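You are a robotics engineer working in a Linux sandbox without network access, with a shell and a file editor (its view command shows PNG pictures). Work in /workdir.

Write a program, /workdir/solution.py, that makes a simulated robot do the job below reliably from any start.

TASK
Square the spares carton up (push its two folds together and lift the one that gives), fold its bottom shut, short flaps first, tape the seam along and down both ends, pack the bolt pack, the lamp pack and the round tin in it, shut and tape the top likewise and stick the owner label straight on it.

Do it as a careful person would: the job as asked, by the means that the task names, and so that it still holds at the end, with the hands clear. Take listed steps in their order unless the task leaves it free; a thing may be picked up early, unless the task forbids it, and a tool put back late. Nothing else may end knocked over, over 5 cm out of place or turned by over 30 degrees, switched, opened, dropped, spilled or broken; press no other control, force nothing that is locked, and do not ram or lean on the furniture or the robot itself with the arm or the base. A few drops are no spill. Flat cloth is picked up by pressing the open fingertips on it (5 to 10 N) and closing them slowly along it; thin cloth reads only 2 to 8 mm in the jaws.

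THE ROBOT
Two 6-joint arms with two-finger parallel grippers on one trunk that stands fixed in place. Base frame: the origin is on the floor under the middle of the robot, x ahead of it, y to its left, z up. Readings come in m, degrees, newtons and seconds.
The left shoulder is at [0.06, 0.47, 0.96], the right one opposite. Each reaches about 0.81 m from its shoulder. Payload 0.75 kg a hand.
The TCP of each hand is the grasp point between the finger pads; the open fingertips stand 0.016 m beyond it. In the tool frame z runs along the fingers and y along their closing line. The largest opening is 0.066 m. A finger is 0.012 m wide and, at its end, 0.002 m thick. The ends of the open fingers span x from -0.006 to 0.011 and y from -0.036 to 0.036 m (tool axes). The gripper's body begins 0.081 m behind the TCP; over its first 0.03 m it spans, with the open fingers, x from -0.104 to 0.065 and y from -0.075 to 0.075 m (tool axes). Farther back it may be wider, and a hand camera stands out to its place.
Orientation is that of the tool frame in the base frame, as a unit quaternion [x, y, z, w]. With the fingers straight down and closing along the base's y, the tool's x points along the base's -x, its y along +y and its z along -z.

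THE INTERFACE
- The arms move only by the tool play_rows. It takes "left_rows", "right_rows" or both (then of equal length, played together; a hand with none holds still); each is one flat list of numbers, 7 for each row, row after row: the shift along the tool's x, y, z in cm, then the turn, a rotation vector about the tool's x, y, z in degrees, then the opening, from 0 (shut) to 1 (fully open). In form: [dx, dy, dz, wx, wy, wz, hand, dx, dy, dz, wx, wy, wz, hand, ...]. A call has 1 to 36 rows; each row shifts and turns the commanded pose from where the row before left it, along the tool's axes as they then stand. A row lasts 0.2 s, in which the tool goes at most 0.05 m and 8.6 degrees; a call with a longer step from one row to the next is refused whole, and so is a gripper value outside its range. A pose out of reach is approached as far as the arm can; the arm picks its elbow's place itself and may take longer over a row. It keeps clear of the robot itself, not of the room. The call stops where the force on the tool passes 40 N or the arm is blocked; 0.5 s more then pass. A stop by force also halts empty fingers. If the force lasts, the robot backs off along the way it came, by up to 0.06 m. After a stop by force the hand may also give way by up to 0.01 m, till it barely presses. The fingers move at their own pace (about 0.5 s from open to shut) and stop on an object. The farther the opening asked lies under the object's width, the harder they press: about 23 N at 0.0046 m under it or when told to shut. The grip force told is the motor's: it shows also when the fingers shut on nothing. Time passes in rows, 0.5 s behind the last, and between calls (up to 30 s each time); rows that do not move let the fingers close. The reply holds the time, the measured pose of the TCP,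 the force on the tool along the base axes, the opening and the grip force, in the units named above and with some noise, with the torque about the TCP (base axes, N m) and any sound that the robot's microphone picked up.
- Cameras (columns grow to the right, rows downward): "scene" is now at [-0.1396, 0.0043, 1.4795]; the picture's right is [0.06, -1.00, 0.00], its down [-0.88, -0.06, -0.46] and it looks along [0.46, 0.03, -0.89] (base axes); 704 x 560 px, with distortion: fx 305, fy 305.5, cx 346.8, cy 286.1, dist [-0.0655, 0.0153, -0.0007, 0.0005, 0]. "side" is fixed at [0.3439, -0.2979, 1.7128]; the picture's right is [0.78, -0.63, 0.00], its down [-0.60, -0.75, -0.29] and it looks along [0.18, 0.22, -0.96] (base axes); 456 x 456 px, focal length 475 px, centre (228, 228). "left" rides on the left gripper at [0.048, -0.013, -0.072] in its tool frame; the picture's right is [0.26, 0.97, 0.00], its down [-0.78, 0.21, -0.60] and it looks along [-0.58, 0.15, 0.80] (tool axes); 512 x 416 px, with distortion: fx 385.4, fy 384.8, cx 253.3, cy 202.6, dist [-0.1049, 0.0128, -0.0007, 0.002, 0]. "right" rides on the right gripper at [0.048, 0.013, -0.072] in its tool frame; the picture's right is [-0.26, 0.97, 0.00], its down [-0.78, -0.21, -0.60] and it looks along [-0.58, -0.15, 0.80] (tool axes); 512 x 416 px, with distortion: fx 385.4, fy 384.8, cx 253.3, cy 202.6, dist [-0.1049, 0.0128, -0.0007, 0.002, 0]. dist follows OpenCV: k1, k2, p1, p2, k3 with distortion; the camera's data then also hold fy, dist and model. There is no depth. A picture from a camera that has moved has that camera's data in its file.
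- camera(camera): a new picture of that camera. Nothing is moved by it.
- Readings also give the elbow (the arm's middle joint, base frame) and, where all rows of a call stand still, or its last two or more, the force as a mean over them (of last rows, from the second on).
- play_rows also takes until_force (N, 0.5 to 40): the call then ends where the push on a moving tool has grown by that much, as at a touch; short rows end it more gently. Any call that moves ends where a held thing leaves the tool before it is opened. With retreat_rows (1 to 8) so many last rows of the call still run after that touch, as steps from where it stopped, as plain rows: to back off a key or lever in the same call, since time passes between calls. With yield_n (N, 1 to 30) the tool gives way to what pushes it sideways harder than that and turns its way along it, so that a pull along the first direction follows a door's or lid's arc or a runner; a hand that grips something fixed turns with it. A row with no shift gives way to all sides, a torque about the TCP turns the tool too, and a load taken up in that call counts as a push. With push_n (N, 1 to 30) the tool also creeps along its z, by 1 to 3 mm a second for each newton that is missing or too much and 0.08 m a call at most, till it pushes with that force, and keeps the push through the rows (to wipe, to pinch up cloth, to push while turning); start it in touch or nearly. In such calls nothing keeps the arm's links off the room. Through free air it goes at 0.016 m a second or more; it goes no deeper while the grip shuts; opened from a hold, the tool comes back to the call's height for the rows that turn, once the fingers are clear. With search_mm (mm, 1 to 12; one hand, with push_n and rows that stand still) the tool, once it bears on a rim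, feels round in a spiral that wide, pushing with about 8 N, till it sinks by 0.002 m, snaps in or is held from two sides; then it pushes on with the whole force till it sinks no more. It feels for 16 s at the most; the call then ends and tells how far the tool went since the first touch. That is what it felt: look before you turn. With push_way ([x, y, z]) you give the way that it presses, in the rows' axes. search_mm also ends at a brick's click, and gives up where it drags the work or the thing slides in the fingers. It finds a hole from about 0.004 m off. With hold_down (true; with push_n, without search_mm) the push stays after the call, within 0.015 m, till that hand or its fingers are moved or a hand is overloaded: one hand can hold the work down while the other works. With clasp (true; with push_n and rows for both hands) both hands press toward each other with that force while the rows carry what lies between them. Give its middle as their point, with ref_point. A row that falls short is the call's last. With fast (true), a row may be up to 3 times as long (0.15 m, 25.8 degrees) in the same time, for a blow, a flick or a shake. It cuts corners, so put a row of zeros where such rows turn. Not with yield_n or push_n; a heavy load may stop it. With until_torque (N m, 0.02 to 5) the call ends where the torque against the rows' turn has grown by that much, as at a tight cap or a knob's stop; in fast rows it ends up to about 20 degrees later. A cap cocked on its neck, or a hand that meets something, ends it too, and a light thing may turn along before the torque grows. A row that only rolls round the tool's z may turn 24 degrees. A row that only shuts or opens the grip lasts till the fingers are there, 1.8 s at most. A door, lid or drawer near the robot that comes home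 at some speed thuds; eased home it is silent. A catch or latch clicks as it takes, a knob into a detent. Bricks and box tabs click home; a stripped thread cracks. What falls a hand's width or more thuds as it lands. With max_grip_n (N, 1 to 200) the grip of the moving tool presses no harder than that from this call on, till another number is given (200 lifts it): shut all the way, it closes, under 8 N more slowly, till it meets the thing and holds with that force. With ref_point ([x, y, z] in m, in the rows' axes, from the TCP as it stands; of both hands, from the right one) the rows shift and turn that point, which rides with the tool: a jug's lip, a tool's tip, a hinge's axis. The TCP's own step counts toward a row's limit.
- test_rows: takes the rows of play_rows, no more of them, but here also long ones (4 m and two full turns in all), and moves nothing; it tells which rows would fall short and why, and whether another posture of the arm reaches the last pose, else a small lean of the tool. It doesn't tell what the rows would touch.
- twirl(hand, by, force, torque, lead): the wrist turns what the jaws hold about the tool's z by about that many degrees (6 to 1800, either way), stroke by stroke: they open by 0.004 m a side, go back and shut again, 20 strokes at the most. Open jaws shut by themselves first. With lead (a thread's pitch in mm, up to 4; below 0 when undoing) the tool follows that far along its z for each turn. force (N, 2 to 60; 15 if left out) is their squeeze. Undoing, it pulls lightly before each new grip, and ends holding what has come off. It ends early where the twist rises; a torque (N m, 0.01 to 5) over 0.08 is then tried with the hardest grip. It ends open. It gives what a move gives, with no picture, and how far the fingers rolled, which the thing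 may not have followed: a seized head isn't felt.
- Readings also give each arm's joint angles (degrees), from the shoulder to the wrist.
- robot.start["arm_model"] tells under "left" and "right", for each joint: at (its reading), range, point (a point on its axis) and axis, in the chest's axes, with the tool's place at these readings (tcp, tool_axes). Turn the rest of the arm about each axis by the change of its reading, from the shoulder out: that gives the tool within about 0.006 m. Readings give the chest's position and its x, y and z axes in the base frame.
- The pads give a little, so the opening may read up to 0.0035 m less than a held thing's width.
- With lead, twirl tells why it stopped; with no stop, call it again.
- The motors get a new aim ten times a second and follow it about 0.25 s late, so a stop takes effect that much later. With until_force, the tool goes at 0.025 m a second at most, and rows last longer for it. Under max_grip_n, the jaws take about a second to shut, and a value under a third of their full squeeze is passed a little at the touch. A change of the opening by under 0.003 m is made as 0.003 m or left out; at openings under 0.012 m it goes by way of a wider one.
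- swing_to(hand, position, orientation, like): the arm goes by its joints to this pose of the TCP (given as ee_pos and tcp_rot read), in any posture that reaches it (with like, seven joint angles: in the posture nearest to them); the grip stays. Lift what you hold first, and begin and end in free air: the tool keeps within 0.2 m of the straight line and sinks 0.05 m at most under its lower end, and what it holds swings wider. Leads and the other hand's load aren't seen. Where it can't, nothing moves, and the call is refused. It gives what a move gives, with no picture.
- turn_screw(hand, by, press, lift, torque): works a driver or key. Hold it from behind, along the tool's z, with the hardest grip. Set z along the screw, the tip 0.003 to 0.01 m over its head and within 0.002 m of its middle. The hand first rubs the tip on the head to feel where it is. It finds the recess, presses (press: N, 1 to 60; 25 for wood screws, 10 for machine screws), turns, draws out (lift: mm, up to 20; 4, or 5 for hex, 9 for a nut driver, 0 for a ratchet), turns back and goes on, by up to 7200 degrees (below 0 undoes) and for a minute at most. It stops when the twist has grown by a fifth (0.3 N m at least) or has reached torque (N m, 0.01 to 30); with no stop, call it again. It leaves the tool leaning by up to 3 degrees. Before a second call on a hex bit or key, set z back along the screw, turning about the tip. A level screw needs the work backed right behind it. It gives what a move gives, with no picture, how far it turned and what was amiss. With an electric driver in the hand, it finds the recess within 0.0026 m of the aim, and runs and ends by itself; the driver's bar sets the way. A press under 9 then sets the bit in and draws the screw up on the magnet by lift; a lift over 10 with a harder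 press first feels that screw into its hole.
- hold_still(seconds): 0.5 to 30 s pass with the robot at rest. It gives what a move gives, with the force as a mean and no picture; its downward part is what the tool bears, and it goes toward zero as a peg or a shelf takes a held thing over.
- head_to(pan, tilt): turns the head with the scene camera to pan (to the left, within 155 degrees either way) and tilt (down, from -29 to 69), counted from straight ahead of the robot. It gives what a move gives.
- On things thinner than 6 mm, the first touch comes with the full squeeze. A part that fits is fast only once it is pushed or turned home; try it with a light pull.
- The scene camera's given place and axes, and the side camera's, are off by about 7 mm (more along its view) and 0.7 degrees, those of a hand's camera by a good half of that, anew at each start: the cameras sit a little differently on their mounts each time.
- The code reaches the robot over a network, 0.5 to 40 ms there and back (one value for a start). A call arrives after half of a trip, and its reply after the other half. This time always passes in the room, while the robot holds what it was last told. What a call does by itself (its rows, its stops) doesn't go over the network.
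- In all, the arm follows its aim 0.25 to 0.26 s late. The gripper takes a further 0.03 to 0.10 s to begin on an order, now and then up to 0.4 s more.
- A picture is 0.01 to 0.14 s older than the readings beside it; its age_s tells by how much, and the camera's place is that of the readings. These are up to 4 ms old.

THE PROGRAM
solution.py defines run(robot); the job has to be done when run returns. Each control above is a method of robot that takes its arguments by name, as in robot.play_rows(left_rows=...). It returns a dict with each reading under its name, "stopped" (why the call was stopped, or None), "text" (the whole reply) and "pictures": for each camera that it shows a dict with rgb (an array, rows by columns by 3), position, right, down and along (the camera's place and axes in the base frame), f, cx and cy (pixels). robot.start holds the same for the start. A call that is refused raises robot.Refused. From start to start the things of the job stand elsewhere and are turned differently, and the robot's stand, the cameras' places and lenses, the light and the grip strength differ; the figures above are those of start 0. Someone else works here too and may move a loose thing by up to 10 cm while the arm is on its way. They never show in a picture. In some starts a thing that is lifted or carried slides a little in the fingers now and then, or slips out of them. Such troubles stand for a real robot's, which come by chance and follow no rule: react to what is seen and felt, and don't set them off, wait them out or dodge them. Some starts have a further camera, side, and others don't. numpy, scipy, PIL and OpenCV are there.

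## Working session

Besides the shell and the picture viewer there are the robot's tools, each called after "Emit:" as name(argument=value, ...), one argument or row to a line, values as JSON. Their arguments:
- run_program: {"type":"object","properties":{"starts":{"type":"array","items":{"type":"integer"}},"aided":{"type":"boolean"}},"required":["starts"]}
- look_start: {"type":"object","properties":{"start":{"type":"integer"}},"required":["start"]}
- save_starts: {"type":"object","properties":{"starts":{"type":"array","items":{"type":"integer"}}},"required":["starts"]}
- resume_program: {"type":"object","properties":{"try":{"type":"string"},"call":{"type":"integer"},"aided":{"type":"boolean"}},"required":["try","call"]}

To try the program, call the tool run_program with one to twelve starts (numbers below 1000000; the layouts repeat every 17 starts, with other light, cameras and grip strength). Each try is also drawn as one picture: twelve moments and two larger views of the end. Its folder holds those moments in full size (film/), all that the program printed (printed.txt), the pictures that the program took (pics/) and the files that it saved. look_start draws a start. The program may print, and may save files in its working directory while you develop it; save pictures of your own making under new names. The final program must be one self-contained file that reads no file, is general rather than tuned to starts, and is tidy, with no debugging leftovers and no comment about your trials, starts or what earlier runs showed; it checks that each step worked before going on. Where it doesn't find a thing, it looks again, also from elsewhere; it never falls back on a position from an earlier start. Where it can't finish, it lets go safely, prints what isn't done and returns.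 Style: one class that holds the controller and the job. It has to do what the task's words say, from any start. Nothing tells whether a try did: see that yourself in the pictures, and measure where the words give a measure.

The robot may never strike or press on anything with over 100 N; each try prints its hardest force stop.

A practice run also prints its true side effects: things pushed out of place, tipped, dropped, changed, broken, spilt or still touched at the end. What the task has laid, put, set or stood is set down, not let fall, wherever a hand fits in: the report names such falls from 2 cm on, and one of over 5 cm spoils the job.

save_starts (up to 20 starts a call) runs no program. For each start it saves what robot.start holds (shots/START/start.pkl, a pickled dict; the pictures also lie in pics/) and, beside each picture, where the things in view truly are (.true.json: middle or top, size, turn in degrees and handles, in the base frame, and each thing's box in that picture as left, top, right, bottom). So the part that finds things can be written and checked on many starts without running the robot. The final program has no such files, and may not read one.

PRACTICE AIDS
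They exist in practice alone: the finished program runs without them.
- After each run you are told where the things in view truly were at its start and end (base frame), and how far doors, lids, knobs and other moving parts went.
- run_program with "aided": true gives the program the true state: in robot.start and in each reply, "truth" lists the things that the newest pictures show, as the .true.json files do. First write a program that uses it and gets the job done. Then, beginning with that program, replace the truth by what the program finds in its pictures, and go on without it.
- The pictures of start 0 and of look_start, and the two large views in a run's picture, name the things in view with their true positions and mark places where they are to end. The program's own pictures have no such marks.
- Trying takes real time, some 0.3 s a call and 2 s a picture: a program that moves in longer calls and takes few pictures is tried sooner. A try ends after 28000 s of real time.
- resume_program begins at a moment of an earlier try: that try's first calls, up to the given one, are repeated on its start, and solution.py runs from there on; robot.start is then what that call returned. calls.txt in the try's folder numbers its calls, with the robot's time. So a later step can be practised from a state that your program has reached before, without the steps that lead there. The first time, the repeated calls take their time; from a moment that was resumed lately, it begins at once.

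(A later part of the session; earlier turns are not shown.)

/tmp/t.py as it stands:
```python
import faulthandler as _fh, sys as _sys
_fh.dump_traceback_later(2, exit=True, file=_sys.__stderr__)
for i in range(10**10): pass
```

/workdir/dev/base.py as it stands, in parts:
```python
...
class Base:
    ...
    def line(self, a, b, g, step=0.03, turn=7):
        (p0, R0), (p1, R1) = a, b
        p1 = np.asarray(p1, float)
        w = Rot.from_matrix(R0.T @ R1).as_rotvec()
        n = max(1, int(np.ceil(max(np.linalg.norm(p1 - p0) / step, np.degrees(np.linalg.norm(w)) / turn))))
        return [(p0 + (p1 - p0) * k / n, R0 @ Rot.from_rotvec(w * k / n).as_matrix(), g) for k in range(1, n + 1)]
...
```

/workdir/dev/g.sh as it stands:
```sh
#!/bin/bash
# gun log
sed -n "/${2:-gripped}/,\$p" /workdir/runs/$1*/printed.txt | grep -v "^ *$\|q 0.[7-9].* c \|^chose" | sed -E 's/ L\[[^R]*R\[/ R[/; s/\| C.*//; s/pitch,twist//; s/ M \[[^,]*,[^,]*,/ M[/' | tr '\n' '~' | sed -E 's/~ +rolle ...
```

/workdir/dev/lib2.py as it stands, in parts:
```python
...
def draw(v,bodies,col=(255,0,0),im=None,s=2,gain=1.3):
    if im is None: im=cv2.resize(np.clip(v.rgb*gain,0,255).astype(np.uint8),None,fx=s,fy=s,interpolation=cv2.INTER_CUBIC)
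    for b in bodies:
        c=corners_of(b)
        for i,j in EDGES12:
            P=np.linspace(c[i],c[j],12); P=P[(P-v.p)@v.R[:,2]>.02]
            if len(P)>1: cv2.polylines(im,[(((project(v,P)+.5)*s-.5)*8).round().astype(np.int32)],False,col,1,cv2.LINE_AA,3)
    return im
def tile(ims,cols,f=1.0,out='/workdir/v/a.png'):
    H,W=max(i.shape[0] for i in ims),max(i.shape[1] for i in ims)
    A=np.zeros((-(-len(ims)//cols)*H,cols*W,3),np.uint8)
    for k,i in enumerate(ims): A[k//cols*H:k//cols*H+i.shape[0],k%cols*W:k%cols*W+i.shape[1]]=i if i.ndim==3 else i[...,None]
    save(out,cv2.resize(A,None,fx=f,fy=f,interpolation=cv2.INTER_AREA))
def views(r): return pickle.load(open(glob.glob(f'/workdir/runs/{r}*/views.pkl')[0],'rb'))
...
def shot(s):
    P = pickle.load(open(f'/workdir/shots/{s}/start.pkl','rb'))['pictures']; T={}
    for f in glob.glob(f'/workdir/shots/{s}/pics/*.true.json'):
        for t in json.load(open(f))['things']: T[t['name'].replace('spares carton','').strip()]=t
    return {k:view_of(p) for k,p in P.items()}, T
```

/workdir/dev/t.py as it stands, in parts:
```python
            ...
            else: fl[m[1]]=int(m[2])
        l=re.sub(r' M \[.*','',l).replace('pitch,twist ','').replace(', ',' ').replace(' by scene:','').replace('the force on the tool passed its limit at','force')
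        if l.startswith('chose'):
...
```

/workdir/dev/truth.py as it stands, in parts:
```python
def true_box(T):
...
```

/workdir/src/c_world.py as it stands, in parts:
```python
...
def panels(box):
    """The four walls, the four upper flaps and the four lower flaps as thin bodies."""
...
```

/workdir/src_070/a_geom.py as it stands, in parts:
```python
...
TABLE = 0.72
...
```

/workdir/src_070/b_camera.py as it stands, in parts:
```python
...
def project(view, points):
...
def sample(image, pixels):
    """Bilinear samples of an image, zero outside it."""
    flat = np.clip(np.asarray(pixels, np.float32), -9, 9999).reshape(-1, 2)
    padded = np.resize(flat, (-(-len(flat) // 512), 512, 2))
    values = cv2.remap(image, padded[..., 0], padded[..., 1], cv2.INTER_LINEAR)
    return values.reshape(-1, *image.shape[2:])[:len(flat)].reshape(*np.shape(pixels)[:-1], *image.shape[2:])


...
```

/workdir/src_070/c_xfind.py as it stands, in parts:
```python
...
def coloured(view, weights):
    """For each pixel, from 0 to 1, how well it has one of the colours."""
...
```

```bash
cd /workdir && for s in 34 43; do echo "== $s"; dev/g.sh 078_start$s "gun in hand" | grep "heard\|tape \|\[-0.136\|\[0.136 -0.0[25]\|Stop\|rror\|inside\|stopped\|label" | sed -E 's/R\[[^]]*\]//; s/ w 0.0[0-9]*//' | cut -c1-130 | head -64; done
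```

```text
== 34
#155 [-0.136 -0.054 14. ] e[4 -5 -3]F[19 2 -4]w24 ro [-136 5 -60] grip [-56 -16 2] [-0.0 10.0] lean 12 M[ 1.46] 31.1
 #156 heard: rip
#156 [-0.136 -0.01 17. ] e[3 -3 -2]F[8 -2 -8]w24 ro [-137 5 -15] grip [-56 -15 2] [-0.2 10.9] lean 16 M[ 1.39] 31.1
 #159 heard: rip rip
 #161 heard: rip rip rip
 #163 heard: rip
#163 [0.136 -0.02 50. ] e[-4 1 0]F[-9 7 -8]w24 ro [136 10 -18] grip [-59 -18 0] [-3.9 -10.4] lean 51 M[ -1.43] 30.8
 #164 heard: rip
#164 [0.136 -0.054 49. ] e[-4 1 -2]F[-9 4 0]w24 ro [137 11 -52] grip [-58 -18 0] [-4.1 -10.7] lean 50 M[ -1.21] 30.8
 #165 heard: snap
#165 [0.136 -0.054 42. ] e[-1 0 0]F[-6 11 -6]w24 ro [138 11 -54] grip [-58 -18 0] [-3.8 -10.7] lean 41 M[ -0.83] 31.3
 tape the seam [0.56 0.56 0.57 0.6 ]
 tape the near end [0.64 0.64 0.64 0.66]
 tape the far end [0.26 0.28 0.3 0.43]
 inside [0.79 0.0]
 inside [0.48 0.31]
 inside [0.7 0.48]
 #332 heard: rip
#332 [-0.136 -0.054 14. ] e[3 -4 2]F[16 0 -8]w24 ro [-137 0 -58] grip [-58 -15 0] [0.5 9.9] lean 13 M[ 1.72] 31.1
 #333 heard: snap rip
#333 [-0.136 -0.01 17. ] e[3 -3 1]F[10 -2 -10]w24 ro [-136 -2 -15] grip [-58 -16 0] [0.8 9.7] lean 15 M[ 1.32] 31.1
 #336 heard: rip rip
 #338 heard: rip rip rip
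 #340 heard: rip
#340 [0.136 -0.02 50. ] e[-7 2 0]F[-9 13 -8]w24 ro [135 10 -15] grip [-61 -17 -3] [-3.3 -8.9] lean 52 M[ -1.59] 31.0
 #341 heard: rip
#341 [0.136 -0.054 49. ] e[-7 3 -1]F[-8 2 0]w24 ro [137 14 -51] grip [-61 -18 -3] [-4.2 -9.8] lean 51 M[ -1.28] 30.8
 #342 heard: snap rip snap
#342 [0.136 -0.054 42. ] e[-4 3 1]F[-7 11 -7]w24 ro [138 13 -53] grip [-61 -17 -3] [-4.0 -9.6] lean 42 M[ -0.75] 31.5
 tape the seam [0.56 0.56 0.56 0.6 ]
 tape the near end [0.6 0.61 0.61 0.65]
 tape the far end [0.51 0.51 0.52 0.54]
 label by scene: [508.9 257.1 0.4] q 1.00 c 0.97
 label by scene: [509.6 256.8 0.6] q 1.00 c 0.96
 label [-0.6 -1.5] turn -0.1 q 1.00
== 43
 #130 heard: rip
#130 [-0.136 -0.054 14. ] e[5 -4 2]F[20 2 -5]w25 ro [-136 5 -50] grip [-57 -13 0] [-1.2 11.3] lean 14 M[ 1.36] 33.1
#131 [-0.136 -0.01 17. ] e[3 -3 0]F[7 -4 -10]w25 ro [-136 7 -8] grip [-57 -13 0] [-1.6 12.2] lean 17 M[ 1.21] 33.3
 #132 heard: rip
 #134 heard: rip rip
 #136 heard: rip rip rip
 #138 heard: snap
#138 [0.136 -0.02 50. ] e[23 -7 2]F[-2 10 -6]w22 ro [83 8 21] grip [-59 -16 1] [-1.8 0.0] lean 64 M[ -0.5] 32.2
 #139 heard: rip
#139 [0.136 -0.054 49. ] e[22 -4 13]F[-2 1 6]w22 ro [78 -2 11] grip [-58 -16 0] [-1.3 1.7] lean 67 M[ 0.89] 33.3
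#140 [0.136 -0.054 42. ] e[19 -5 21]F[0 8 3]w22 ro [74 -2 11] grip [-59 -15 0] [-1.3 3.1] lean 60 M[ 1.07] 33.4
 #144 heard: rip
 #146 heard: snap
 tape the seam [0.57 0.57 0.57 0.61]
 tape the near end [0.01 0.02 0.02 0.07]
 tape the far end [0.27 0.28 0.32 0.45]
#178 [-0.136 -0.054 14. ] e[6 -7 -1]F[21 2 -5]w25 ro [-137 8 -56] grip [-55 -13 -2] [-1.3 12.3] lean 13 M[ 1.97] 33.0
#179 [-0.136 -0.01 17. ] e[2 -4 0]F[7 -5 -10]w26 ro [-137 11 -10] grip [-55 -13 -2] [-2.5 14.2] lean 17 M[ 1.4] 33.4
 #182 heard: rip rip
 #184 heard: rip rip rip
 #186 heard: rip snap
#186 [0.136 -0.02 50. ] e[31 -9 0]F[-1 12 -5]w22 ro [71 4 21] grip [-62 -16 -2] [1.5 -1.2] lean 65 M[ -0.49] 32.7
 #187 heard: rip
#187 [0.136 -0.054 49. ] e[28 -7 12]F[-1 2 5]w22 ro [65 1 13] grip [-61 -15 -2] [0.5 1.7] lean 69 M[ 0.71] 32.6
#188 [0.136 -0.054 42. ] e[23 -6 18]F[0 7 3]w22 ro [63 1 12] grip [-61 -15 -2] [-0.1 5.0] lean 62 M[ 1.16] 32.7
 #190 heard: rip
 #192 heard: rip
 #194 heard: snap
 tape the seam [0.57 0.57 0.58 0.62]
 tape the near end [0.03 0.05 0.11 0.62]
 tape the far end [0.27 0.29 0.32 0.43]
#225 [-0.136 -0.054 14. ] e[5 -6 1]F[21 3 -6]w26 ro [-137 6 -56] grip [-58 -13 -3] [-1.3 14.7] lean 13 M[ 2.18] 32.8
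#226 [-0.136 -0.01 17. ] e[2 -3 -3]F[9 -5 -12]w27 ro [-137 7 -14] grip [-58 -13 -2] [-1.6 16.6] lean 17 M[ 1.65] 32.7
 #229 heard: rip rip
 #231 heard: rip rip rip
 #233 heard: rip
#233 [0.136 -0.02 50. ] e[-2 1 2]F[-10 14 -6]w26 ro [137 18 -10] grip [-62 -16 -4] [-5.5 -13.0] lean 52 M[ -1.77] 33.3
 #234 heard: rip
#234 [0.136 -0.054 49. ] e[-3 1 2]F[-10 3 1]w26 ro [138 21 -45] grip [-62 -16 -4] [-5.6 -14.2] lean 51 M[ -1.51] 33.2
 #235 heard: snap
#235 [0.136 -0.054 42. ] e[8 -2 2]F[-4 11 -4]w26 ro [140 21 -53] grip [-62 -16 -4] [-5.4 -14.2] lean 39 M[ -0.44] 32.6
 tape the seam [0.57 0.57 0.57 0.61]
 tape the near end [0.62 0.63 0.64 0.68]
 tape the far end [0.32 0.34 0.35 0.41]
 inside [0.77 0.0]
 inside [0.45 0.21]
 #339 stopped in row 4 (left hand): the held thing left the tool; the commanded pose is now the measured one
 inside [0.67 0.22]
 #376 stopped in row 21 (right hand): the force on the tool passed its limit at 40 N
 #399 stopped in row 19 (left hand): the force on the tool passed its limit at 40 N
 raise RuntimeError('a long flap does not go down')
RuntimeError: a long flap does not go down
Stopped as a long flap does not go down. Not done: folding the top shut taping the top labelling
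```

```bash
cd /workdir && grep -v "^ *$" runs/078_start43/printed.txt | sed -n '/^#125/,/^#141/p' | sed -E 's/pitch,twist//; s/  +/ /g' | cut -c1-190 | head -30; echo; python3 dev/t.py 078_start43 -32 | grep -v "q 0.[6-9]" | cut -c1-180; echo; python3 dev/t.py 078_start37 -8 | cut -c1-150
```

```text
#125 in hand L[385 -38 925]e[-2 -1 -2]F[-2 2 26]w55 R[512 -96 1134]e[-3 1 3]F[2 0 -8]w22 | C[413 -54 856] h156 r-0 t0 s92 bb90 fb90 lb94
 roller [-156, 7, 31] grip [-55, -14, -1] [-0.8, 0.5] lean 25 M [-0.12, -0.06, -0.27] w 0.0217 33.1
#126 [-0.151 -0.056 8. ] L[385 -38 925]e[-2 -1 -2]F[-2 2 27]w55 R[558 -116 1060]e[0 -2 2]F[-11 -4 -6]w22 | C[413 -54 856] h156 r-0 t0 s92 bb90 fb90 lb94
 roller [-151, 1, -50] grip [-55, -14, -1] [-0.5, 0.6] lean 9 M [0.12, 0.0, -0.11] w 0.0217 33.0
 #130 heard: rip
#130 [-0.136 -0.054 14. ] L[384 -38 925]e[-3 -2 -1]F[-1 2 26]w55 R[528 -107 1062]e[5 -4 2]F[20 2 -5]w25 | C[413 -55 856] h156 r-0 t0 s92 bb90 fb90 lb94
 roller [-136, 5, -50] grip [-57, -13, 0] [-1.2, 11.3] lean 14 M [-0.04, 0.29, 1.36] w 0.0246 33.1
#131 [-0.136 -0.01 17. ] L[384 -38 926]e[-3 -2 -1]F[-2 2 26]w55 R[516 -102 1103]e[3 -3 0]F[7 -4 -10]w25 | C[412 -55 856] h156 r-0 t0 s92 bb90 fb90 lb94
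 roller [-136, 7, -8] grip [-57, -13, 0] [-1.6, 12.2] lean 17 M [0.02, 0.11, 1.21] w 0.0248 33.3
 #132 heard: rip
#132 [-0.142 0.026 4. ] L[384 -38 925]e[-3 -2 -1]F[0 2 25]w55 R[562 -115 1141]e[-1 1 2]F[-13 -6 -11]w22 | C[413 -55 856] h156 r-0 t0 s92 bb90 fb90 lb94
 roller [-143, 7, 28] grip [-60, -13, -3] [-3.1, 1.2] lean 6 M [0.02, 0.11, -0.07] w 0.0217 32.5
 gun in hand [-65.6 -16.8 -1.4 31.4] q 0.71
#133 in hand L[384 -38 925]e[-3 -2 -1]F[0 2 25]w55 R[562 -115 1141]e[-1 1 2]F[-13 -6 -11]w22 | C[413 -55 856] h156 r-0 t0 s92 bb90 fb90 lb94
 roller [-143, 8, 28] grip [-60, -13, -3] [-1.3, 1.2] lean 6 M [0.02, 0.11, -0.07] w 0.0217 32.5
 #134 heard: rip, rip
#134 [-0.035 0.012 0. ] L[384 -38 925]e[-3 -2 -1]F[-2 2 26]w55 R[478 -79 1122]e[-1 1 -6]F[9 4 3]w22 | C[413 -55 856] h156 r-0 t0 s92 bb90 fb90 lb94
 roller [-33, 4, 11] grip [-60, -13, -2] [-0.8, 1.4] lean 0 M [-0.12, 0.03, -0.14] w 0.0217 32.5
 #136 heard: rip, rip, rip
#136 [0.116 0.012 12. ] L[418 16 922]e[0 -1 -2]F[1 1 23]w0 R[298 -2 1125]e[-2 2 -6]F[5 7 -2]w22 | C[412 -56 856] h156 r0 t0 s92 bb90 fb90 ft2 lb94
 roller [118, 4, 11] grip [-60, -14, -1] [-0.7, 1.0] lean 13 M [-0.03, 0.1, -0.14] w 0.0217 32.9
#137 [0.143 -0.015 59. ] L[418 16 922]e[0 -1 -2]F[-2 2 19]w0 R[136 67 1032]e[0 1 2]F[1 2 -1]w22 | C[412 -56 856] h156 r0 t0 s92 bb90 fb90 ft2 lb94
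 roller [148, 1, -11] grip [-59, -16, 1] [-1.0, 0.1] lean 59 M [-0.15, -0.03, -0.43] w 0.0217 32.3
 #138 heard: snap
#138 [0.136 -0.02 50. ] L[418 16 922]e[0 -1 -2]F[-1 1 20]w0 R[188 50 1050]e[23 -7 2]F[-2 10 -6]w22 | C[412 -56 856] h156 r0 t0 s92 bb90 fb90 ft2 lb94
 roller [83, 8, 21] grip [-59, -16, 1] [-1.8, 0.0] lean 64 M [0.08, -0.15, -0.5] w 0.0217 32.2
 #139 heard: rip
#139 [0.136 -0.054 49. ] L[418 16 922]e[0 -1 -2]F[-1 2 20]w0 R[190 52 1030]e[22 -4 13]F[-2 1 6]w22 | C[412 -56 856] h156 r0 t0 s92 bb90 fb90 ft2 lb94
 roller [78, -2, 11] grip [-58, -16, 0] [-1.3, 1.7] lean 67 M [-0.04, -0.15, 0.89] w 0.0218 33.3
#140 [0.136 -0.054 42. ] L[418 16 922]e[0 -1 -2]F[-2 2 20]w0 R[206 43 1052]e[19 -5 21]F[0 8 3]w22 | C[412 -56 856] h156 r0 t0 s92 bb90 fb90 ft2 lb94

== 078_start43
#391 pinched L[479 69 893]e[3 -1 2]F[-1 0 3]w2 R[306 -94 891]e[1 3 -1]F[1 1 2]w2 | C[392 -19 772] h90 r-0 t0 s88 rt95 roun[397 -112 743]y110 lamp[410 -61 747]y-176 bolt[414 0 743]y
#396 held L[372 69 949]e[1 1 4]F[0 0 -4]w40 R[452 -142 851]e[1 9 22]F[-6 -3 24]w25 | C[435 -29 772] h157 r0 t0 s88 ft-10 lt77 roun[521 -63 743]y177 lamp[480 -31 747]y-109 bolt[426 
#399 stopped in row 19 (left hand): force 40 N
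#400 folded L[525 7 856]e[0 0 0]F[3 -2 0]w66 R[453 -146 842]e[2 5 13]F[1 0 10]w26 | C[445 -35 772] h153 r-0 t0 s89 ft-3 lt84 roun[530 -74 743]y173 lamp[491 -39 747]y-114 bolt[437 -
#404 folded L[523 3 855]e[22 10 35]F[7 5 37]w64 R[458 -154 841]e[7 -2 12]F[1 -2 8]w26 | C[454 -43 772] h151 r0 t0 s89 roun[536 -85 743]y170 lamp[499 -49 747]y-117 bolt[447 -18 743]
#406 folded L[517 4 831]e[15 11 11]F[-1 8 22]w66 R[460 -158 841]e[9 -6 12]F[1 -4 7]w26 | C[460 -47 772] h149 r0 t0 s89 bt6 roun[541 -92 743]y168 lamp[504 -54 747]y-118 bolt[453 -23
Traceback (most recent call last):
part()
self.fold_long_flaps(**self.turn_carton(0.418 -0.05 SEAM))
first = self.fold_over_edge('left' 3 -0.06)
raise RuntimeError('a long flap does not go down')
RuntimeError: a long flap does not go down
Stopped as a long flap does not go down. Not done: folding the top shut taping the top labelling
#415 end roun[507 -79 743]y170 lamp[470 -41 747]y-120 bolt[424 -23 741]y-121

== 078_start37
#182 heard: snap
#182 [0.136 -0.054 42. ] R[191 51 1031]e[9 0 2]F[-3 10 -6]w27
roller [144 27 -55] grip [-60 -20 -12] [-6.3 -15.2] lean 38
#183 [0.186 0.04 20. ] R[205 42 1154]e[2 2 2]F[0 0 -9]w24
roller [216 -3 40] grip [-61 -22 -12] [2.8 -9.2] lean 11
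Traceback (most recent call last):
part()
self.put_gun_back()
self.travel(but=('gun',) right=ways[:1:-1])
paths[hand] = self.route(hand q grip [*FURNITURE *self.around(*but) *self.other_arm(hand)])
raise RuntimeError(f'the {hand} arm finds no free way')
RuntimeError: the right arm finds no free way
Stopped as the right arm finds no free way. Not done: taping the bottom packing folding the top shut taping the top labelling
The hands are not clear as the right arm finds no free way.
#190 end L[412 56 1061]e[2 1 -3]F[0 0 -4]w30 R[204 44 1253]e[1 3 1]F[0 -12 -14]w24 | C[409 -34 856] h159 r-0 t0 s92
```

```bash
cd /workdir && python3 dev/t.py 078_start43 -75 | grep -v "q 0.[6-9]" | sed -E 's/ roun\[.*//' | cut -c1-150 | head -52 | tail -40; sed -n '/def turn_carton/,$p' src/i_fold.py
```

```text
== 078_start43
#352 gripped L[354 454 755]e[2 -2 0]F[0 1 2]w51 bolt[361 456 738]y-168
#355 lifted L[352 454 833]e[0 -2 -2]F[0 0 -7]w51 bolt[359 455 815]y-168
#361 over L[419 -15 963]e[1 1 0]F[7 -10 0]w51 bolt[424 -15 946]y174
#363 down L[420 15 767]e[2 2 -2]F[0 2 1]w51 bolt[423 15 751]y174
#364 set L[422 5 763]e[3 1 1]F[-6 11 2]w51 lamp[420 -56 747]y-177 bolt[425 4 747]y174
inside [0.67 0.22]
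#372 seen
#376 stopped in row 21 (right hand): force 40 N
#376 folded L[397 59 814]e[0 0 0]F[6 -6 1]w56 R[398 -93 841]e[0 0 0]F[5 4 3]w56 lt86 rt117
#382 squeezed L[401 101 811]e[-2 -5 2]F[6 -9 0]w7 | C[399 -19 772] h90 r-0 t0 s88 lt44 rt172
#391 pinched L[479 69 893]e[3 -1 2]F[-1 0 3]w2 R[306 -94 891]e[1 3 -1]F[1 1 2]w2 | C[392 -19 772] h90 r-0 t0 s88 rt95
#396 held L[372 69 949]e[1 1 4]F[0 0 -4]w40 R[452 -142 851]e[1 9 22]F[-6 -3 24]w25 | C[435 -29 772] h157 r0 t0 s88 ft-10 lt77
#399 stopped in row 19 (left hand): force 40 N
#400 folded L[525 7 856]e[0 0 0]F[3 -2 0]w66 R[453 -146 842]e[2 5 13]F[1 0 10]w26 | C[445 -35 772] h153 r-0 t0 s89 ft-3 lt84
#404 folded L[523 3 855]e[22 10 35]F[7 5 37]w64 R[458 -154 841]e[7 -2 12]F[1 -2 8]w26 | C[454 -43 772] h151 r0 t0 s89
#406 folded L[517 4 831]e[15 11 11]F[-1 8 22]w66 R[460 -158 841]e[9 -6 12]F[1 -4 7]w26 | C[460 -47 772] h149 r0 t0 s89 bt6
Traceback (most recent call last):
part()
self.fold_long_flaps(**self.turn_carton(0.418 -0.05 SEAM))
first = self.fold_over_edge('left' 3 -0.06)
raise RuntimeError('a long flap does not go down')
RuntimeError: a long flap does not go down
Stopped as a long flap does not go down. Not done: folding the top shut taping the top labelling
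#415 end
    def turn_carton(self, x, y, yaw):
        return self.lead_by_flaps({'left': (3, 0.082, (-45, -30, -15), (1, -1)), 'right': (1, 0.075, (0,), (-1,))},
                                  [carton([x, y, self.box.p[2]], rz(yaw))])

    # ------------------------------------------------------ folding the flaps

    def flap_push(self, k, fold, R, grip, radius, aside=0.0, force=0.0):
        """The waypoint at which the fingers bear on the outside of upper flap k, a tip so far from its crease."""
        w = flap(self.box, k, fold)
        radius -= abs(R[:, 1] @ w.reach) * grip / 2
        points = (finger_skin(grip) - TIP * Z) @ R.T
        over = points[(0.02 < points @ w.reach + radius) & (points @ w.reach + radius < FLAP)]
        spot = w.hinge + w.reach * radius + w.along * aside + w.face * (BOARD / 2 - (over @ w.face).min())
        return tip_way(spot, R, grip, -force * w.face)

    def folding_short(self):
        """The waypoints that fold both short flaps past level, each hand pushing against the other."""
        ways = {}
        for hand, k in (('left', 0), ('right', 2)):
            out, arc = wall(self.box, k).out, []
            for fold in (-15, 0, 15, 30, 50, 70, 90, 110, 126):
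                lean = np.interp(fold, (0, 90, 130), (32, 15, 6))
                R = frame(-Z * cos(lean) - out * sin(lean), x=-out)
                arc.append(self.flap_push(k, fold, R, 0.056, 0.056, force=2.0 * (fold > 0)))
            ways[hand] = [self.eased(hand, moved(arc[0], 0.05 * Z))] + arc
        return [ways]

    def fold_short_flaps(self):
        """Folds both short flaps; a hand that lands on a long flap's edge backs off and tries beside it."""
        arcs, aside = self.approach_carton(self.folding_short)[0], dict.fromkeys(HANDS, -0.004)
        self.settle(*HANDS, within=0.003)
        for _ in range(4):
            ways = {hand: [way(w.p + aside[hand] * X, w.R, w.grip, w.push) for w in arc] for hand, arc in arcs.items()}
            self.move(speed=0.06, **{hand: w[1:] for hand, w in ways.items()})
            self.note('folded')
            stuck = [hand for hand in HANDS if self.miss(hand)[2] > 0.012]
            for hand in stuck:
                aside[hand] -= 0.007 * np.sign(self.miss(hand)[0])
            self.move(speed=0.1, **{hand: [moved(back, 0) for back in w[-2:0 if stuck else 3:-1]]
                                    for hand, w in ways.items()})
            if not stuck:
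                self.box.flaps[0, [0, 2]] = 62
                return
        raise RuntimeError('a short flap does not go down')

    def astride(self, hold, lean, grip, inside, height, push=(0, 0, 0)):
        """The waypoint of a hand astride an upper flap, by the place of the outer fingertip from the crease."""
        k, along, slant, side = hold
        w = flap(self.box, k, lean)
        R = frame(w.along * sin(slant) - w.reach * cos(slant), y=side * w.face)
        spot = w.hinge + along * w.along - inside * w.out + height * Z - w.face * grip / 2
        low = min((R @ [x, 0, 0] for x in (-0.002, 0.009)), key=lambda corner: corner[2])
        return tip_way(spot - low, R, grip, push)

    def outer_push(self, hold, fold, lean, grip, force, radius=0.06):
        """The waypoint at which the outer finger of a hand astride a flap pushes it in."""
        return self.astride(hold, lean, grip, radius * sin(fold) - 0.002 * cos(fold),
                            radius * cos(fold) + 0.002 * sin(fold), -force * flap(self.box, hold[0], fold).face)

    def crease_left_flap(self):
        """Squeezes the left short flap against its wall, so that it springs back no higher than level."""
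        options = []
        for side, slant, along in itertools.product((1, -1), (8, 12, 16), (0.008, 0.016, 0.024)):
            hold = (0, -side * along, -side * slant, side)
            ways = [self.astride(hold, lean, JAW, -0.02, height)
                    for lean, height in ((-12, 0.1), (-5, 0.03), (0, 0.0), (0, -0.028))]
            options.append((1e-4 * slant, ways, (ways, hold)))
        ways, hold = self.choose('left', options, panels(self.box)[5:8:2], 0.01)
        self.travel(right=None, left=ways)
        self.settle('left', within=0.003)
        self.move(speed=0.07, left=ways[1:] + [self.astride(hold, 0, grip, -0.002 - 4 * grip ** 2, -0.028)
                                               for grip in np.linspace(0.06, 0.0, 9)])
        self.jaws(left=0.0)
        self.note('squeezed')
        self.move(speed=0.08, left=[self.astride(hold, 0, grip, -0.006, -0.028) for grip in (0.02, 0.035, 0.05)]
                  + [moved(w, 0, 0.05) for w in ways[2::-1]])
        self.box.flaps[0, 0] = 90

    def fold_over_edge(self, hand, k, along):
        """Folds a long flap with the inner finger of the open hand; the outer one ends on the wall, as a stop."""
        def arc(R, start=0, force=8):
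            ways = [self.flap_push(k, fold, R, JAW, 0.054 - start / 6000, along, (force - fold / 45) * (fold > start))
                    for fold in (start - 12, *range(start, 91, 15))]
            return [moved(ways[0], 0.045 * Z), *ways, way(ways[-1].p, R, push=-8 * Z)]

        w, options = flap(self.box, k, -34), []
        for side, slant in itertools.product((1, -1), range(-36, 37, 9)):
            ways = arc(frame(w.along * sin(slant) - w.reach * cos(slant), y=side * w.face))
            options.append((1e-4 * abs(slant), ways, ways))
        first = ways = self.choose(hand, options, self.other_arm(hand) + self.around('carton'))
        self.travel(**{hand: ways})
        for _ in range(3):
            self.settle(hand, within=0.003)
            stuck = self.move(speed=0.06, **{hand: ways[1:]}) or self.miss(hand)[2] > 0.008
            self.note('folded')
            if not stuck and self.miss(hand) @ w.out < 0.03:
                self.box.flaps[0, k] = 90
                return first[:-1]
            ways = arc(first[0].R, 30, 6) if stuck else arc(first[0].R, 0, 11)
            self.move(speed=0.06, **{hand: [way(self.pose(hand)[0] + 0.02 * (w.out + Z), first[0].R), ways[0]]})
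        raise RuntimeError('a long flap does not go down')

    def fold_long_flaps(self, left, right):
        """With both long flaps pinched: folds them over the short ones, and leaves a left finger on each."""
        self.let_go('left')
        self.jaws(right=0.026)
        self.move(speed=0.05, right=[self.astride(right, 0, 0.026, -0.004, height) for height in (0.05, -0.01)])
        self.box.flaps[0, 2] = 90
        self.note('held')
        first = self.fold_over_edge('left', 3, -0.06)
        self.move(right=self.eased('right', self.astride(right, 0, 0.026, -0.012, 0.11)))
        second = self.fold_over_edge('right', 1, 0.06)
        self.move(speed=0.08, left=[moved(w, 0) for w in first[-2:3:-1]])
        self.box.flaps[0, 3] = 45
        self.hold_flaps((30, 45, 60, 75, 90))
        self.move(right=moved(second[3], 0.015 * Z))

    def hold_flaps(self, folds):
        """Pushes the left long flap down through these folds, until a left finger bears on each long flap."""
        ways = [self.outer_push((3, 0.03, -42, 1), fold, 0, 0.055, max(0, fold - 45) / 7.5, 0.06) for fold in folds]
        self.travel(left=[moved(ways[0], 0.03 * Z)] + ways)
        self.move(speed=0.06, left=ways + [way(ways[-1].p, ways[-1].R, push=-15 * Z)])
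        self.box.flaps[0] = 90
        self.note('astride')
        if np.linalg.norm(self.miss('left')) > 0.016:
            raise RuntimeError('the long flaps do not lie shut')

    def shut(self):
        """Folds the upper flaps shut, the short ones first; the left hand stays on them."""
        self.fold_short_flaps()
        self.locate_carton(self.look('scene'))
        self.crease_left_flap()
        self.locate_carton(self.look('scene'))
        self.fold_long_flaps(**self.turn_carton(0.418, -0.05, SEAM))
```

```bash
cd /workdir && sed -n '1,/def turn_carton/p' src/i_fold.py | head -70; sed -n '/def let_go/,/^$/p' src/h_square.py; python3 dev/t.py 078_start34 | grep -v "q 0.[6-9]" | sed -E 's/ roun\[.*//' | grep "folded\|squeezed\|pinched\|held\|astride\|stopped" | cut -c1-150 | tail -14
```

```text
    def pinch(self, box, hold, fold=0.0):
        """The waypoint of a hand that pinches an upper flap, given as (flap, place along it, slant, side)."""
        k, along, slant, side = hold
        return moved(self.flap_grip(box, k, fold, slant, side, 0.0, 0.033), along * wall(box, k).along)

    def leading(self, places, stages):
        """The waypoints that pinch two flaps, given as (flap, place along it, slants, sides), and lead the carton."""
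        box, holds, ways = self.box, {}, {}
        path = [box, *(carton(stage.p + 0.007 * Z, stage.R, stage.skew) for stage in (box, *stages)), stages[-1]]
        for hand, (k, along, slants, sides) in places.items():
            options = []
            for side, slant, bend in itertools.product(sides, slants, (0, 10)):
                held = [self.pinch(stage, (k, along, slant, side), -bend) for stage in path]
                held = [self.eased(hand, moved(held[0], 0.055 * Z, JAW)), moved(held[0], 0, JAW), *held[1:]]
                cost = 1e-4 * (abs(slant) + 3 * bend)
                options.append((cost, held, (held, (k, along, slant, side))))
            ways[hand], holds[hand] = self.choose(hand, options, [])
        return ways, holds

    def lead_by_flaps(self, places, stages):
        """Leads the carton through stages by two opposite flaps, and returns how they are held."""
        for _ in range(3):
            ways, holds = self.approach_carton(lambda: self.leading(places, stages))
            self.settle(*HANDS, within=0.003)
            self.move(speed=0.08, **{hand: w[1] for hand, w in ways.items()})
            self.jaws(left=0.0, right=0.0)
            self.note('pinched')
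            if min(map(self.width, HANDS)) > 0.0015:
                self.move(speed=0.08, **{hand: w[2:] for hand, w in ways.items()})
                self.box = carton(stages[-1].p, stages[-1].R, stages[-1].skew, self.box.flaps)
                return holds
            self.let_go(*HANDS)
            self.travel(left=None, right=None)
            self.find_carton(skews=[self.box.skew + more for more in (-10, 0, 10)])
        raise RuntimeError("the carton's flaps cannot be taken")

    def let_go(self, *hands):
        """Opens the jaws and draws them off a flap."""
        self.jaws(**{hand: 0.04 for hand in hands})
        self.move(**{hand: self.eased(hand, self.shifted(hand, 0.055 * unit(Z - self.aim(hand)[1][:, 2])))
                     for hand in hands})

    def true_up(self):
        """Bends the corners past square, so that they stay square."""
        places = {hand: (k, 0.0, range(-24, 25, 8), (1, -1)) for hand, k in zip(HANDS, (0, 2))}
        past = 28.0
        for _ in range(3):
            self.lead_by_flaps(places, [carton([self.depth - 0.01, -0.015, self.box.p[2]], rz(90), skew)
                                        for skew in (90, past, 90)])
            self.let_go(*HANDS)
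            self.find_carton(skews=(80, 90, 100))
            if abs(self.box.skew - 90) < 8:
                return
            past = max(15.0, past - (self.box.skew - 90)) if self.box.skew > 90 else 140.0
        raise RuntimeError('the carton does not stay square')

    def turn_carton(self, x, y, yaw):
#114 squeezed L[448 109 897]e[0 -3 4]F[7 -8 2]w6 | C[438 -10 857] h93 r-0 t0 s94 lb171 rb65
#120 pinched L[524 83 969]e[-1 -1 -5]F[0 0 1]w3 R[353 -80 974]e[-2 0 -2]F[-3 -2 0]w2 | C[438 -5 857] h91 r0 t0 s92 bb-2 lb95
#125 held L[360 75 1027]e[0 2 0]F[1 0 -4]w40 R[450 -147 920]e[-1 4 7]F[3 3 11]w26 | C[421 -48 856] h155 r0 t0 s92 rb92
#129 folded L[499 -9 903]e[2 2 -2]F[4 2 18]w66 bb90
#132 folded R[443 -140 903]e[0 -2 0]F[-3 -4 18]w66 fb90
#135 astride L[387 -35 926]e[0 1 -1]F[-3 3 28]w55
#203 pinched L[366 46 890]e[-1 1 -1]F[-1 4 2]w3 R[513 -140 888]e[-1 1 -4]F[2 1 4]w2
#288 folded L[419 80 806]e[6 4 2]F[-4 7 6]w56 R[417 -78 808]e[5 -1 3]F[-5 -5 7]w56 lt126 rt126
#293 squeezed L[430 117 812]e[-1 -6 4]F[6 -10 0]w8 | C[412 -2 772] h89 r-0 t0 s88 lt64 rt169
#299 pinched L[501 84 892]e[0 0 1]F[-6 5 2]w3 R[325 -79 890]e[-2 0 -2]F[0 1 4]w2 rt94
#304 held L[372 67 949]e[2 -1 3]F[1 -1 -4]w40 R[451 -151 836]e[-1 0 7]F[0 0 11]w27 | C[419 -51 772] h155 r0 t0 s88 lt92
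#306 folded L[499 -12 819]e[0 0 -2]F[1 3 15]w66 bt90
#309 folded R[443 -141 819]e[0 -3 0]F[-14 -15 20]w66 ft90
#312 astride L[387 -34 842]e[0 2 -1]F[-8 17 30]w55
```

```bash
cd /workdir && grep -v "^ *$" runs/078_start43/printed.txt | sed -n '/^#372/,/^#396/p' | sed -E 's/ roun\[.*//; s/  +/ /g' | cut -c1-200; ls runs/078_start43/pics | tail -12 | tr '\n' ' '; grep -n "camera" runs/078_start43/calls.txt | tail -8 | tr '\n' ' '
```

```text
#372 seen L[295 467 1056]e[1 -2 0]F[5 -1 3]w56 R[293 -470 1061]e[-2 -1 2]F[0 -1 0]w52 | C[404 -16 772] h90 r0 t0 s88
 carton by scene: C[391 -16 772] h90 r0 t0 s89 q 0.62
 #376 stopped in row 21 (right hand): the force on the tool passed its limit at 40 N
#376 folded L[397 59 814]e[0 0 0]F[6 -6 1]w56 R[398 -93 841]e[0 0 0]F[5 4 3]w56 | C[404 -16 772] h90 r-0 t0 s88 bb90 fb90 lb90 lt86 rb90 rt117
 carton by scene: C[391 -18 772] h90 r0 t0 s89 q 0.72
chose left room 0.0100 cost 0.0012
#382 squeezed L[401 101 811]e[-2 -5 2]F[6 -9 0]w7 R[293 -471 1056]e[-1 -2 -3]F[3 2 2]w56 | C[399 -19 772] h90 r-0 t0 s88 bb90 fb90 lb90 lt44 rb90 rt172
 carton by scene: C[391 -19 772] h91 r0 t0 s89 q 0.79
chose left room 0.0150 cost 0.0015
chose right room 0.0150 cost 0.0000
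 carton by scene: C[391 -20 772] h90 r0 t0 s89 q 0.75
#391 pinched L[479 69 893]e[3 -1 2]F[-1 0 3]w2 R[306 -94 891]e[1 3 -1]F[1 1 2]w2 | C[392 -19 772] h90 r-0 t0 s88 fb90 ft-2 lb90 lt45 rb90 rt95
#396 held L[372 69 949]e[1 1 4]F[0 0 -4]w40 R[452 -142 851]e[1 9 22]F[-6 -3 24]w25 | C[435 -29 772] h157 r0 t0 s88 bb90 fb90 ft-10 lb90 lt77 rt95
399_scene.json 399_scene.png 401_scene.json 401_scene.png 405_scene.json 405_scene.png 411_scene.json 411_scene.png 413_scene.json 413_scene.png 443_scene.json 443_scene.png 370:370 715.0 s camera 371:371 715.1 s camera 372:372 715.1 s camera 374:374 719.1 s camera 378:378 727.4 s camera 384:384 740.6 s camera 386:386 744.4 s camera 415:415 790.4 s camera 
```

```bash
cd /workdir && cat dev/lib2.py | head -50; for r in 078_start43 078_start34; do grep -v "^ *$" runs/$r/printed.txt | grep -A1 "carton by scene" | grep -v "^--" | sed -E 's/ L\[.*\| / /; s/ (bb|fb|lb|rb)[0-9]+//g; s/ roun.*//; s/  +/ /g' | tr '\n' '~' | sed 's/~#/ #/g; s/~/\n/g' | grep "772" | grep "#" | cut -c1-130; done
```

```text
import json,glob,os,sys,pickle,time
for f in sorted(glob.glob('/workdir/src/[a-c]*.py')): exec(compile(open(f).read(),f,'exec'))
np.set_printoptions(precision=4, suppress=True, linewidth=200)
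def save(f,a): cv2.imwrite(f,a[...,::-1] if a.ndim==3 else a)
exec(open('/workdir/dev/truth.py').read())
EDGES12=[(i,j) for i in range(8) for j in range(i) if bin(i^j).count('1')==1]
def draw(v,bodies,col=(255,0,0),im=None,s=2,gain=1.3):
    if im is None: im=cv2.resize(np.clip(v.rgb*gain,0,255).astype(np.uint8),None,fx=s,fy=s,interpolation=cv2.INTER_CUBIC)
    for b in bodies:
        c=corners_of(b)
        for i,j in EDGES12:
            P=np.linspace(c[i],c[j],12); P=P[(P-v.p)@v.R[:,2]>.02]
            if len(P)>1: cv2.polylines(im,[(((project(v,P)+.5)*s-.5)*8).round().astype(np.int32)],False,col,1,cv2.LINE_AA,3)
    return im
def tile(ims,cols,f=1.0,out='/workdir/v/a.png'):
    H,W=max(i.shape[0] for i in ims),max(i.shape[1] for i in ims)
    A=np.zeros((-(-len(ims)//cols)*H,cols*W,3),np.uint8)
    for k,i in enumerate(ims): A[k//cols*H:k//cols*H+i.shape[0],k%cols*W:k%cols*W+i.shape[1]]=i if i.ndim==3 else i[...,None]
    save(out,cv2.resize(A,None,fx=f,fy=f,interpolation=cv2.INTER_AREA))
def views(r): return pickle.load(open(glob.glob(f'/workdir/runs/{r}*/views.pkl')[0],'rb'))
def state(r,n=9999):
    S=pickle.load(open(glob.glob(f'/workdir/runs/{r}*/states.pkl')[0],'rb')); return pickle.loads(S[max(k for k in S if k<=n)])
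def shot(s):
    P = pickle.load(open(f'/workdir/shots/{s}/start.pkl','rb'))['pictures']; T={}
    for f in glob.glob(f'/workdir/shots/{s}/pics/*.true.json'):
        for t in json.load(open(f))['things']: T[t['name'].replace('spares carton','').strip()]=t
    return {k:view_of(p) for k,p in P.items()}, T
 carton by scene: C[429 -51 772] h174 r0 t0 s90 q 0.59 #262 seen C[439 -51 772] h174 r-0 t0 s88
 carton by scene: C[423 -43 772] h180 r0 t0 s90 q 0.61 #271 pinched C[438 -51 772] h173 r0 t0 s88
 carton by scene: C[410 -11 772] h92 r0 t0 s90 q 0.60 #276 seen C[408 -9 772] h90 r0 t0 s88
 carton by scene: C[391 -9 772] h91 r0 t0 s90 q 0.62 #303 seen C[408 -9 772] h90 r0 t0 s88
 carton by scene: C[391 -16 772] h90 r0 t0 s90 q 0.62 #330 seen C[404 -14 772] h90 r0 t0 s88
 carton by scene: C[391 -18 772] h91 r0 t0 s89 q 0.65 #372 seen C[404 -16 772] h90 r0 t0 s88
 carton by scene: C[391 -20 772] h90 r0 t0 s89 q 0.75 #391 pinched C[392 -19 772] h90 r-0 t0 s88 ft-2 lt45 rt95
 carton by scene: C[446 -48 772] h175 r0 t0 s90 q 0.73 #194 seen C[446 -47 772] h175 r-0 t0 s88
 carton by scene: C[447 -46 772] h177 r0 t0 s90 q 0.75 #203 pinched C[445 -45 772] h175 r-0 t0 s88
 carton by scene: C[416 2 772] h90 r0 t0 s90 q 0.90 #208 seen C[413 6 772] h90 r-0 t0 s89
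 carton by scene: C[416 2 772] h90 r0 t0 s90 q 0.88 #235 seen C[413 6 772] h90 r-0 t0 s88
 carton by scene: C[416 1 772] h90 r0 t0 s90 q 0.86 #261 seen C[413 6 772] h90 r0 t0 s88 lamp[441 -33 747]y-180
 carton by scene: C[417 -1 772] h90 r0 t0 s89 q 0.88 #285 seen C[414 3 772] h90 r0 t0 s88
 carton by scene: C[417 0 772] h90 r0 t0 s89 q 0.87 #288 folded C[414 3 772] h90 r-0 t0 s88 lt126 rt126
 carton by scene: C[414 -3 772] h89 r0 t0 s89 q 0.98 #299 pinched C[412 -1 772] h89 r0 t0 s88 lt64 rt94
 carton by scene: C[422 -53 772] h156 r0 t0 s90 q 0.75 #323 raised C[421 -50 772] h155 r0 t0 s88 bt90 ft90 lt90 rt93
 carton by scene: C[421 -52 772] h155 r0 t0 s89 q 0.86 #351 seen C[421 -50 772] h155 r0 t0 s88 bt90 ft90 lt90
 carton by scene: C[422 -52 772] h155 r0 t0 s89 q 0.87 #385 seen L[294 471 1056]e[-1 1 0]F[4 1 3]w12 R[295 -470 1054]e[1 0 -2]F[4 
```

```bash
cd /workdir && cat src/b_camera.py | sed -n '/^def coloured/,/^def /p' | head -50; sed -n '/^def tints/,/^def /p' src/*.py | head -14; cat > /tmp/v1.py <<'EOF'
exec(open('/workdir/dev/lib2.py').read())
V=[v for v in views('078_start43') if v.camera=='scene' and v.n in (262,276,372)]
print([v.n for v in V])
ims=[]
for v in V:
    c=true_box(v.truth); u=project(v,c.p[None])[0].astype(int)*2
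    im=draw(v,panels(c),(0,255,0),gain=1.0); m=cv2.resize((coloured(v,{'brown':1.0})*255).astype(np.uint8),None,fx=2,fy=2)
    sl=np.s_[u[1]-190:u[1]+130,u[0]-200:u[0]+200]
    ims.append((im[sl],m[sl]))
tile([a for a,b in ims]+[b for a,b in ims],3)
EOF
rm -f v/a.png; timeout 100 python3 /tmp/v1.py
```

```text
def tints(view, points):
    """The ratios of red to green and of green to blue at some points, as logarithms."""
    return np.diff(np.log(sample(cv2.GaussianBlur(view.rgb, (0, 0), 1), project(view, points)) + 6.0))


def silhouette(view, parts, grow=0):
[262, 276, 372]
```

View /workdir/v/a.png

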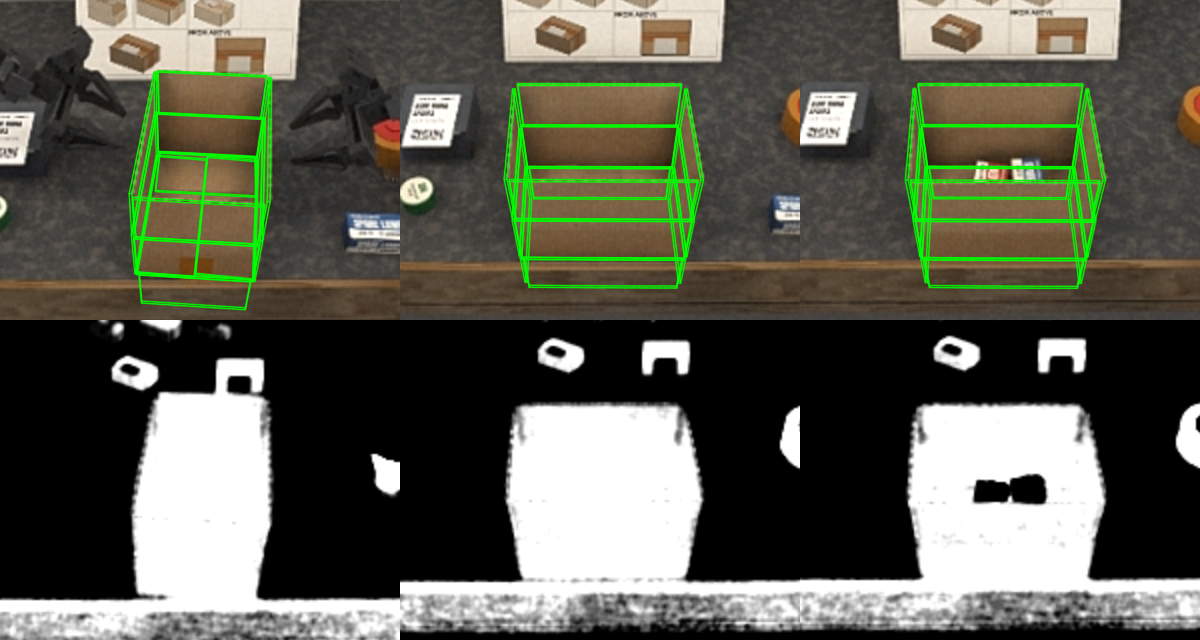

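```bash
cd /workdir && grep -n "BENCH" src/*.py; sed -n '/^def coloured/,/^def /p;/^def fit_outline/,/^def showing/p' src/c_xfind.py; cat src/e_see.py | sed -n 1,60p
```

```text
src/c_xfind.py:39:BENCH = block((0.19, 0.98), (-0.62, 0.62), (TABLE,))
src/g_find.py:7:        return view, coloured(view, colours), view.free * (1 - others) * outline_mask(view, BENCH)
def coloured(view, weights):
    """For each pixel, from 0 to 1, how well it has one of the colours."""
    rgb = cv2.GaussianBlur(view.rgb.astype(np.float32), (0, 0), 0.7) + 6
    a, b = np.log(rgb[..., 0] / rgb[..., 1]), np.log(rgb[..., 1] / rgb[..., 2])
    grey = np.abs(a - 0.02) + np.abs(b - 0.03) < 0.15
    if grey.any():
        a, b = a - np.median(a[grey]), b - np.median(b[grey])
    maps = {'brown': ramp(b, 0.12, 0.24) * ramp(a, 0.04, 0.12) * ramp(1.6 * b - a, 0, 0.1),
            'orange': ramp(b, 0.5, 0.7) * ramp(a, 0.25, 0.35),
            'red': ramp(a - 1.3 * b, 0.06, 0.25) * ramp(a, 0.08, 0.25),
            'blue': ramp(-a - b, 0.2, 0.45) * ramp(-b, 0.05, 0.15),
            'green': ramp(-a, 0.06, 0.2) * ramp(b, -0.02, 0.08),
            'white': ramp(rgb.min(2), 105, 150) * ramp(np.abs(a) + np.abs(b), 0.45, 0.25)}
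    return np.minimum(sum(weight * maps[name] for name, weight in weights.items()), 1).astype(np.float32)


def showing(view, colours, points):
def fit_outline(sights, model, guess, spread):
    """Fits a model to its outline in (view, colour, unhidden) sights. Returns it and the share of outline met."""
    x, spread = np.array(guess, float), np.array(spread, float)
    for reach in (0.016, 0.01, 0.006, 0.004):
        parts = model(x)
        corners = np.vstack(parts)
        nudged = [np.vstack(model(x + 0.02 * step)) for step in np.diag(spread)]
        slopes, misses = [np.zeros((0, len(x)))], [np.zeros(0)]
        for view, likely, free in sights:
            weights, normals = outline(view, free, parts)
            if len(weights):
                pixels = project(view, weights @ corners)
                metres = np.maximum((weights @ corners - view.p) @ view.R[:, 2], 0.05) / view.K[0, 0]
                offsets = edge_offsets(view, likely, pixels, normals, max(2.0, reach / np.median(metres)))
                misses.append(offsets * metres)
                slopes.append(np.column_stack([((project(view, weights @ c) - pixels) * normals).sum(1) * metres / 0.02
                                               for c in nudged]))
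        misses = np.concatenate(misses)
        met, step = ~np.isnan(misses), np.zeros(len(x))
        J, miss = np.vstack(slopes)[met], misses[met]
        if len(miss) < 12:
            return x, 0.0
        for scale in reach * np.array([1, 0.5, 0.3, 0.25, 0.25]):
            trust = 1 / (1 + ((miss - J @ step) / scale) ** 2) / 0.003 ** 2
            step = np.linalg.solve(J.T * trust @ J + np.eye(len(x)), J.T * trust @ miss + (guess - x) / spread)
        x = x + step * spread
    return x, (np.abs(miss - J @ step) < 0.003).sum() / max(len(misses), 32)


def match(sights, model, guess, variants, spread):
    """Fits a model where it is expected and, if that is not convincing, where a search of the first sight finds it."""
    near, view = fit_outline(sights, model, guess, spread), sights[0][0]
    if near[1] > 0.85:
        return near
    x = view.p + view.R[:, 2] * (TABLE - view.p[2]) / min(view.R[2, 2], -0.3)
    for _ in range(2):
        x = search(*sights[0], model, [np.array([*x[:2], *variant]) for variant in variants])
    far = fit_outline(sights, model, x, spread)
    return far if far[1] > near[1] + 0.05 else near


def placing(parts, height):
    """The model of a level thing: its parts for a given x, y and heading."""
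    return lambda x: [[x[0], x[1], height] + part @ rz(x[2]).T for part in parts]


def rested(box, x):
    """The carton on the table at a given x and y, with a further turn, a corner angle and further folds of the flaps."""
    box = carton([x[0], x[1], 0], rz(x[2]) @ box.R, x[3], box.flaps)
    box.p[2] = TABLE - min(corners_of(part)[:, 2].min() for part in panels(box))
    box.flaps[0, :len(x) - 4] += x[4:]
    return box
    # ----------------------------------------------------------- calibration

    def look(self, camera):
        """A new picture, with the camera's true place and the robot's own parts masked."""
        view = view_of(self.robot.camera(camera=camera)['pictures'][camera])
        view.camera = camera
        if camera == 'scene':
            self.mask_arms(view)
        else:
            view.read, view.opening = self.read_joints(camera), self.width(camera)
            self.place_camera(view)
            self.mask_arms(view)
        return view

    def camera_pose(self, hand, read):
        p, R = self.placed(hand, read + self.arm[hand].offset)
        c, C = mounted(hand, self.arm[hand].mount)
        return p + R @ c, R @ C

    def place_camera(self, view):
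        view.p, view.R = self.camera_pose(view.camera, view.read)

    def arm_parts(self, hand, q, opening):
        """The arm as convex bodies, the fingers first."""
        p, R, points, axes = chain(hand, q)
        p, points = p + self.arm[hand].shift, points + self.arm[hand].shift
        parts = [p + corners @ R.T for corners in (*finger_points(opening), *HAND_BLOCKS)]
        for a, b in ((points[3], points[2]), (points[2], points[1])):
            axes = frame(b - a, y=rz(SIDE[hand] * q[0]) @ Y)
            parts.append(a + block((-0.04, 0.04), (-0.04, 0.04), (-0.03, np.linalg.norm(b - a) + 0.03)) @ axes.T)
        return parts

    def mask_arms(self, view):
        if view.camera == 'scene' and self.head is not None:
            view.p, view.R = self.head
        for hand in HANDS:
            parts = self.arm_parts(hand, self.joints(hand), self.width(hand))
            own = hand == view.camera
            for corners in parts[:2] if own else parts:
                grow = (30 if self.head is None else 9) if own else 2 if view.camera == 'scene' else 6
                view.free &= 1 - outline_mask(view, corners, grow)

    def park(self, *hands):
        self.swing(**{hand: (PARKED, None) for hand in hands})
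        self.trim(*hands, gain=0.5)

    def survey(self):
        """Looks the table over with both hands, and works out where the hands and cameras truly are."""
        self.reply = self.robot.head_to(pan=0, tilt=50)
        self.park(*HANDS)
        scene, views = self.look('scene'), []
        for q in SURVEY:
            self.swing(left=(q, JAW), right=(q, JAW))
            self.trim(*HANDS, gain=0.3)
            views += [self.look(hand) for hand in HANDS]
        self.park(*HANDS)
        self.calibrate_arms(views)
        self.calibrate_head(scene, views)

    def calibrate_arms(self, views):
```

```bash
cd /workdir && cat > /tmp/v2.py <<'EOF'
exec(open('/workdir/dev/lib2.py').read())
ims=[]
for s in range(17):
    V,T=shot(s); v=V['scene']
    xs=np.arange(0.15,0.45,0.002); ys=np.arange(0.6,-0.6,-0.002)
    P=np.array([[x,y,TABLE] for x in xs[::-1] for y in ys])
    im=sample(v.rgb,project(v,P)).reshape(len(xs),len(ys),3).astype(np.uint8).copy()
    for x in (0.25,0.3,0.35): cv2.line(im,(0,int((0.45-x)/.002)),(30,int((0.45-x)/.002)),(0,255,0),1)
    cv2.putText(im,str(s),(40,20),0,.6,(255,255,0),2)
    ims.append(im)
tile(ims,3,0.7)
EOF
rm -f v/a.png; timeout 200 python3 /tmp/v2.py
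```

```text
(no output)
```

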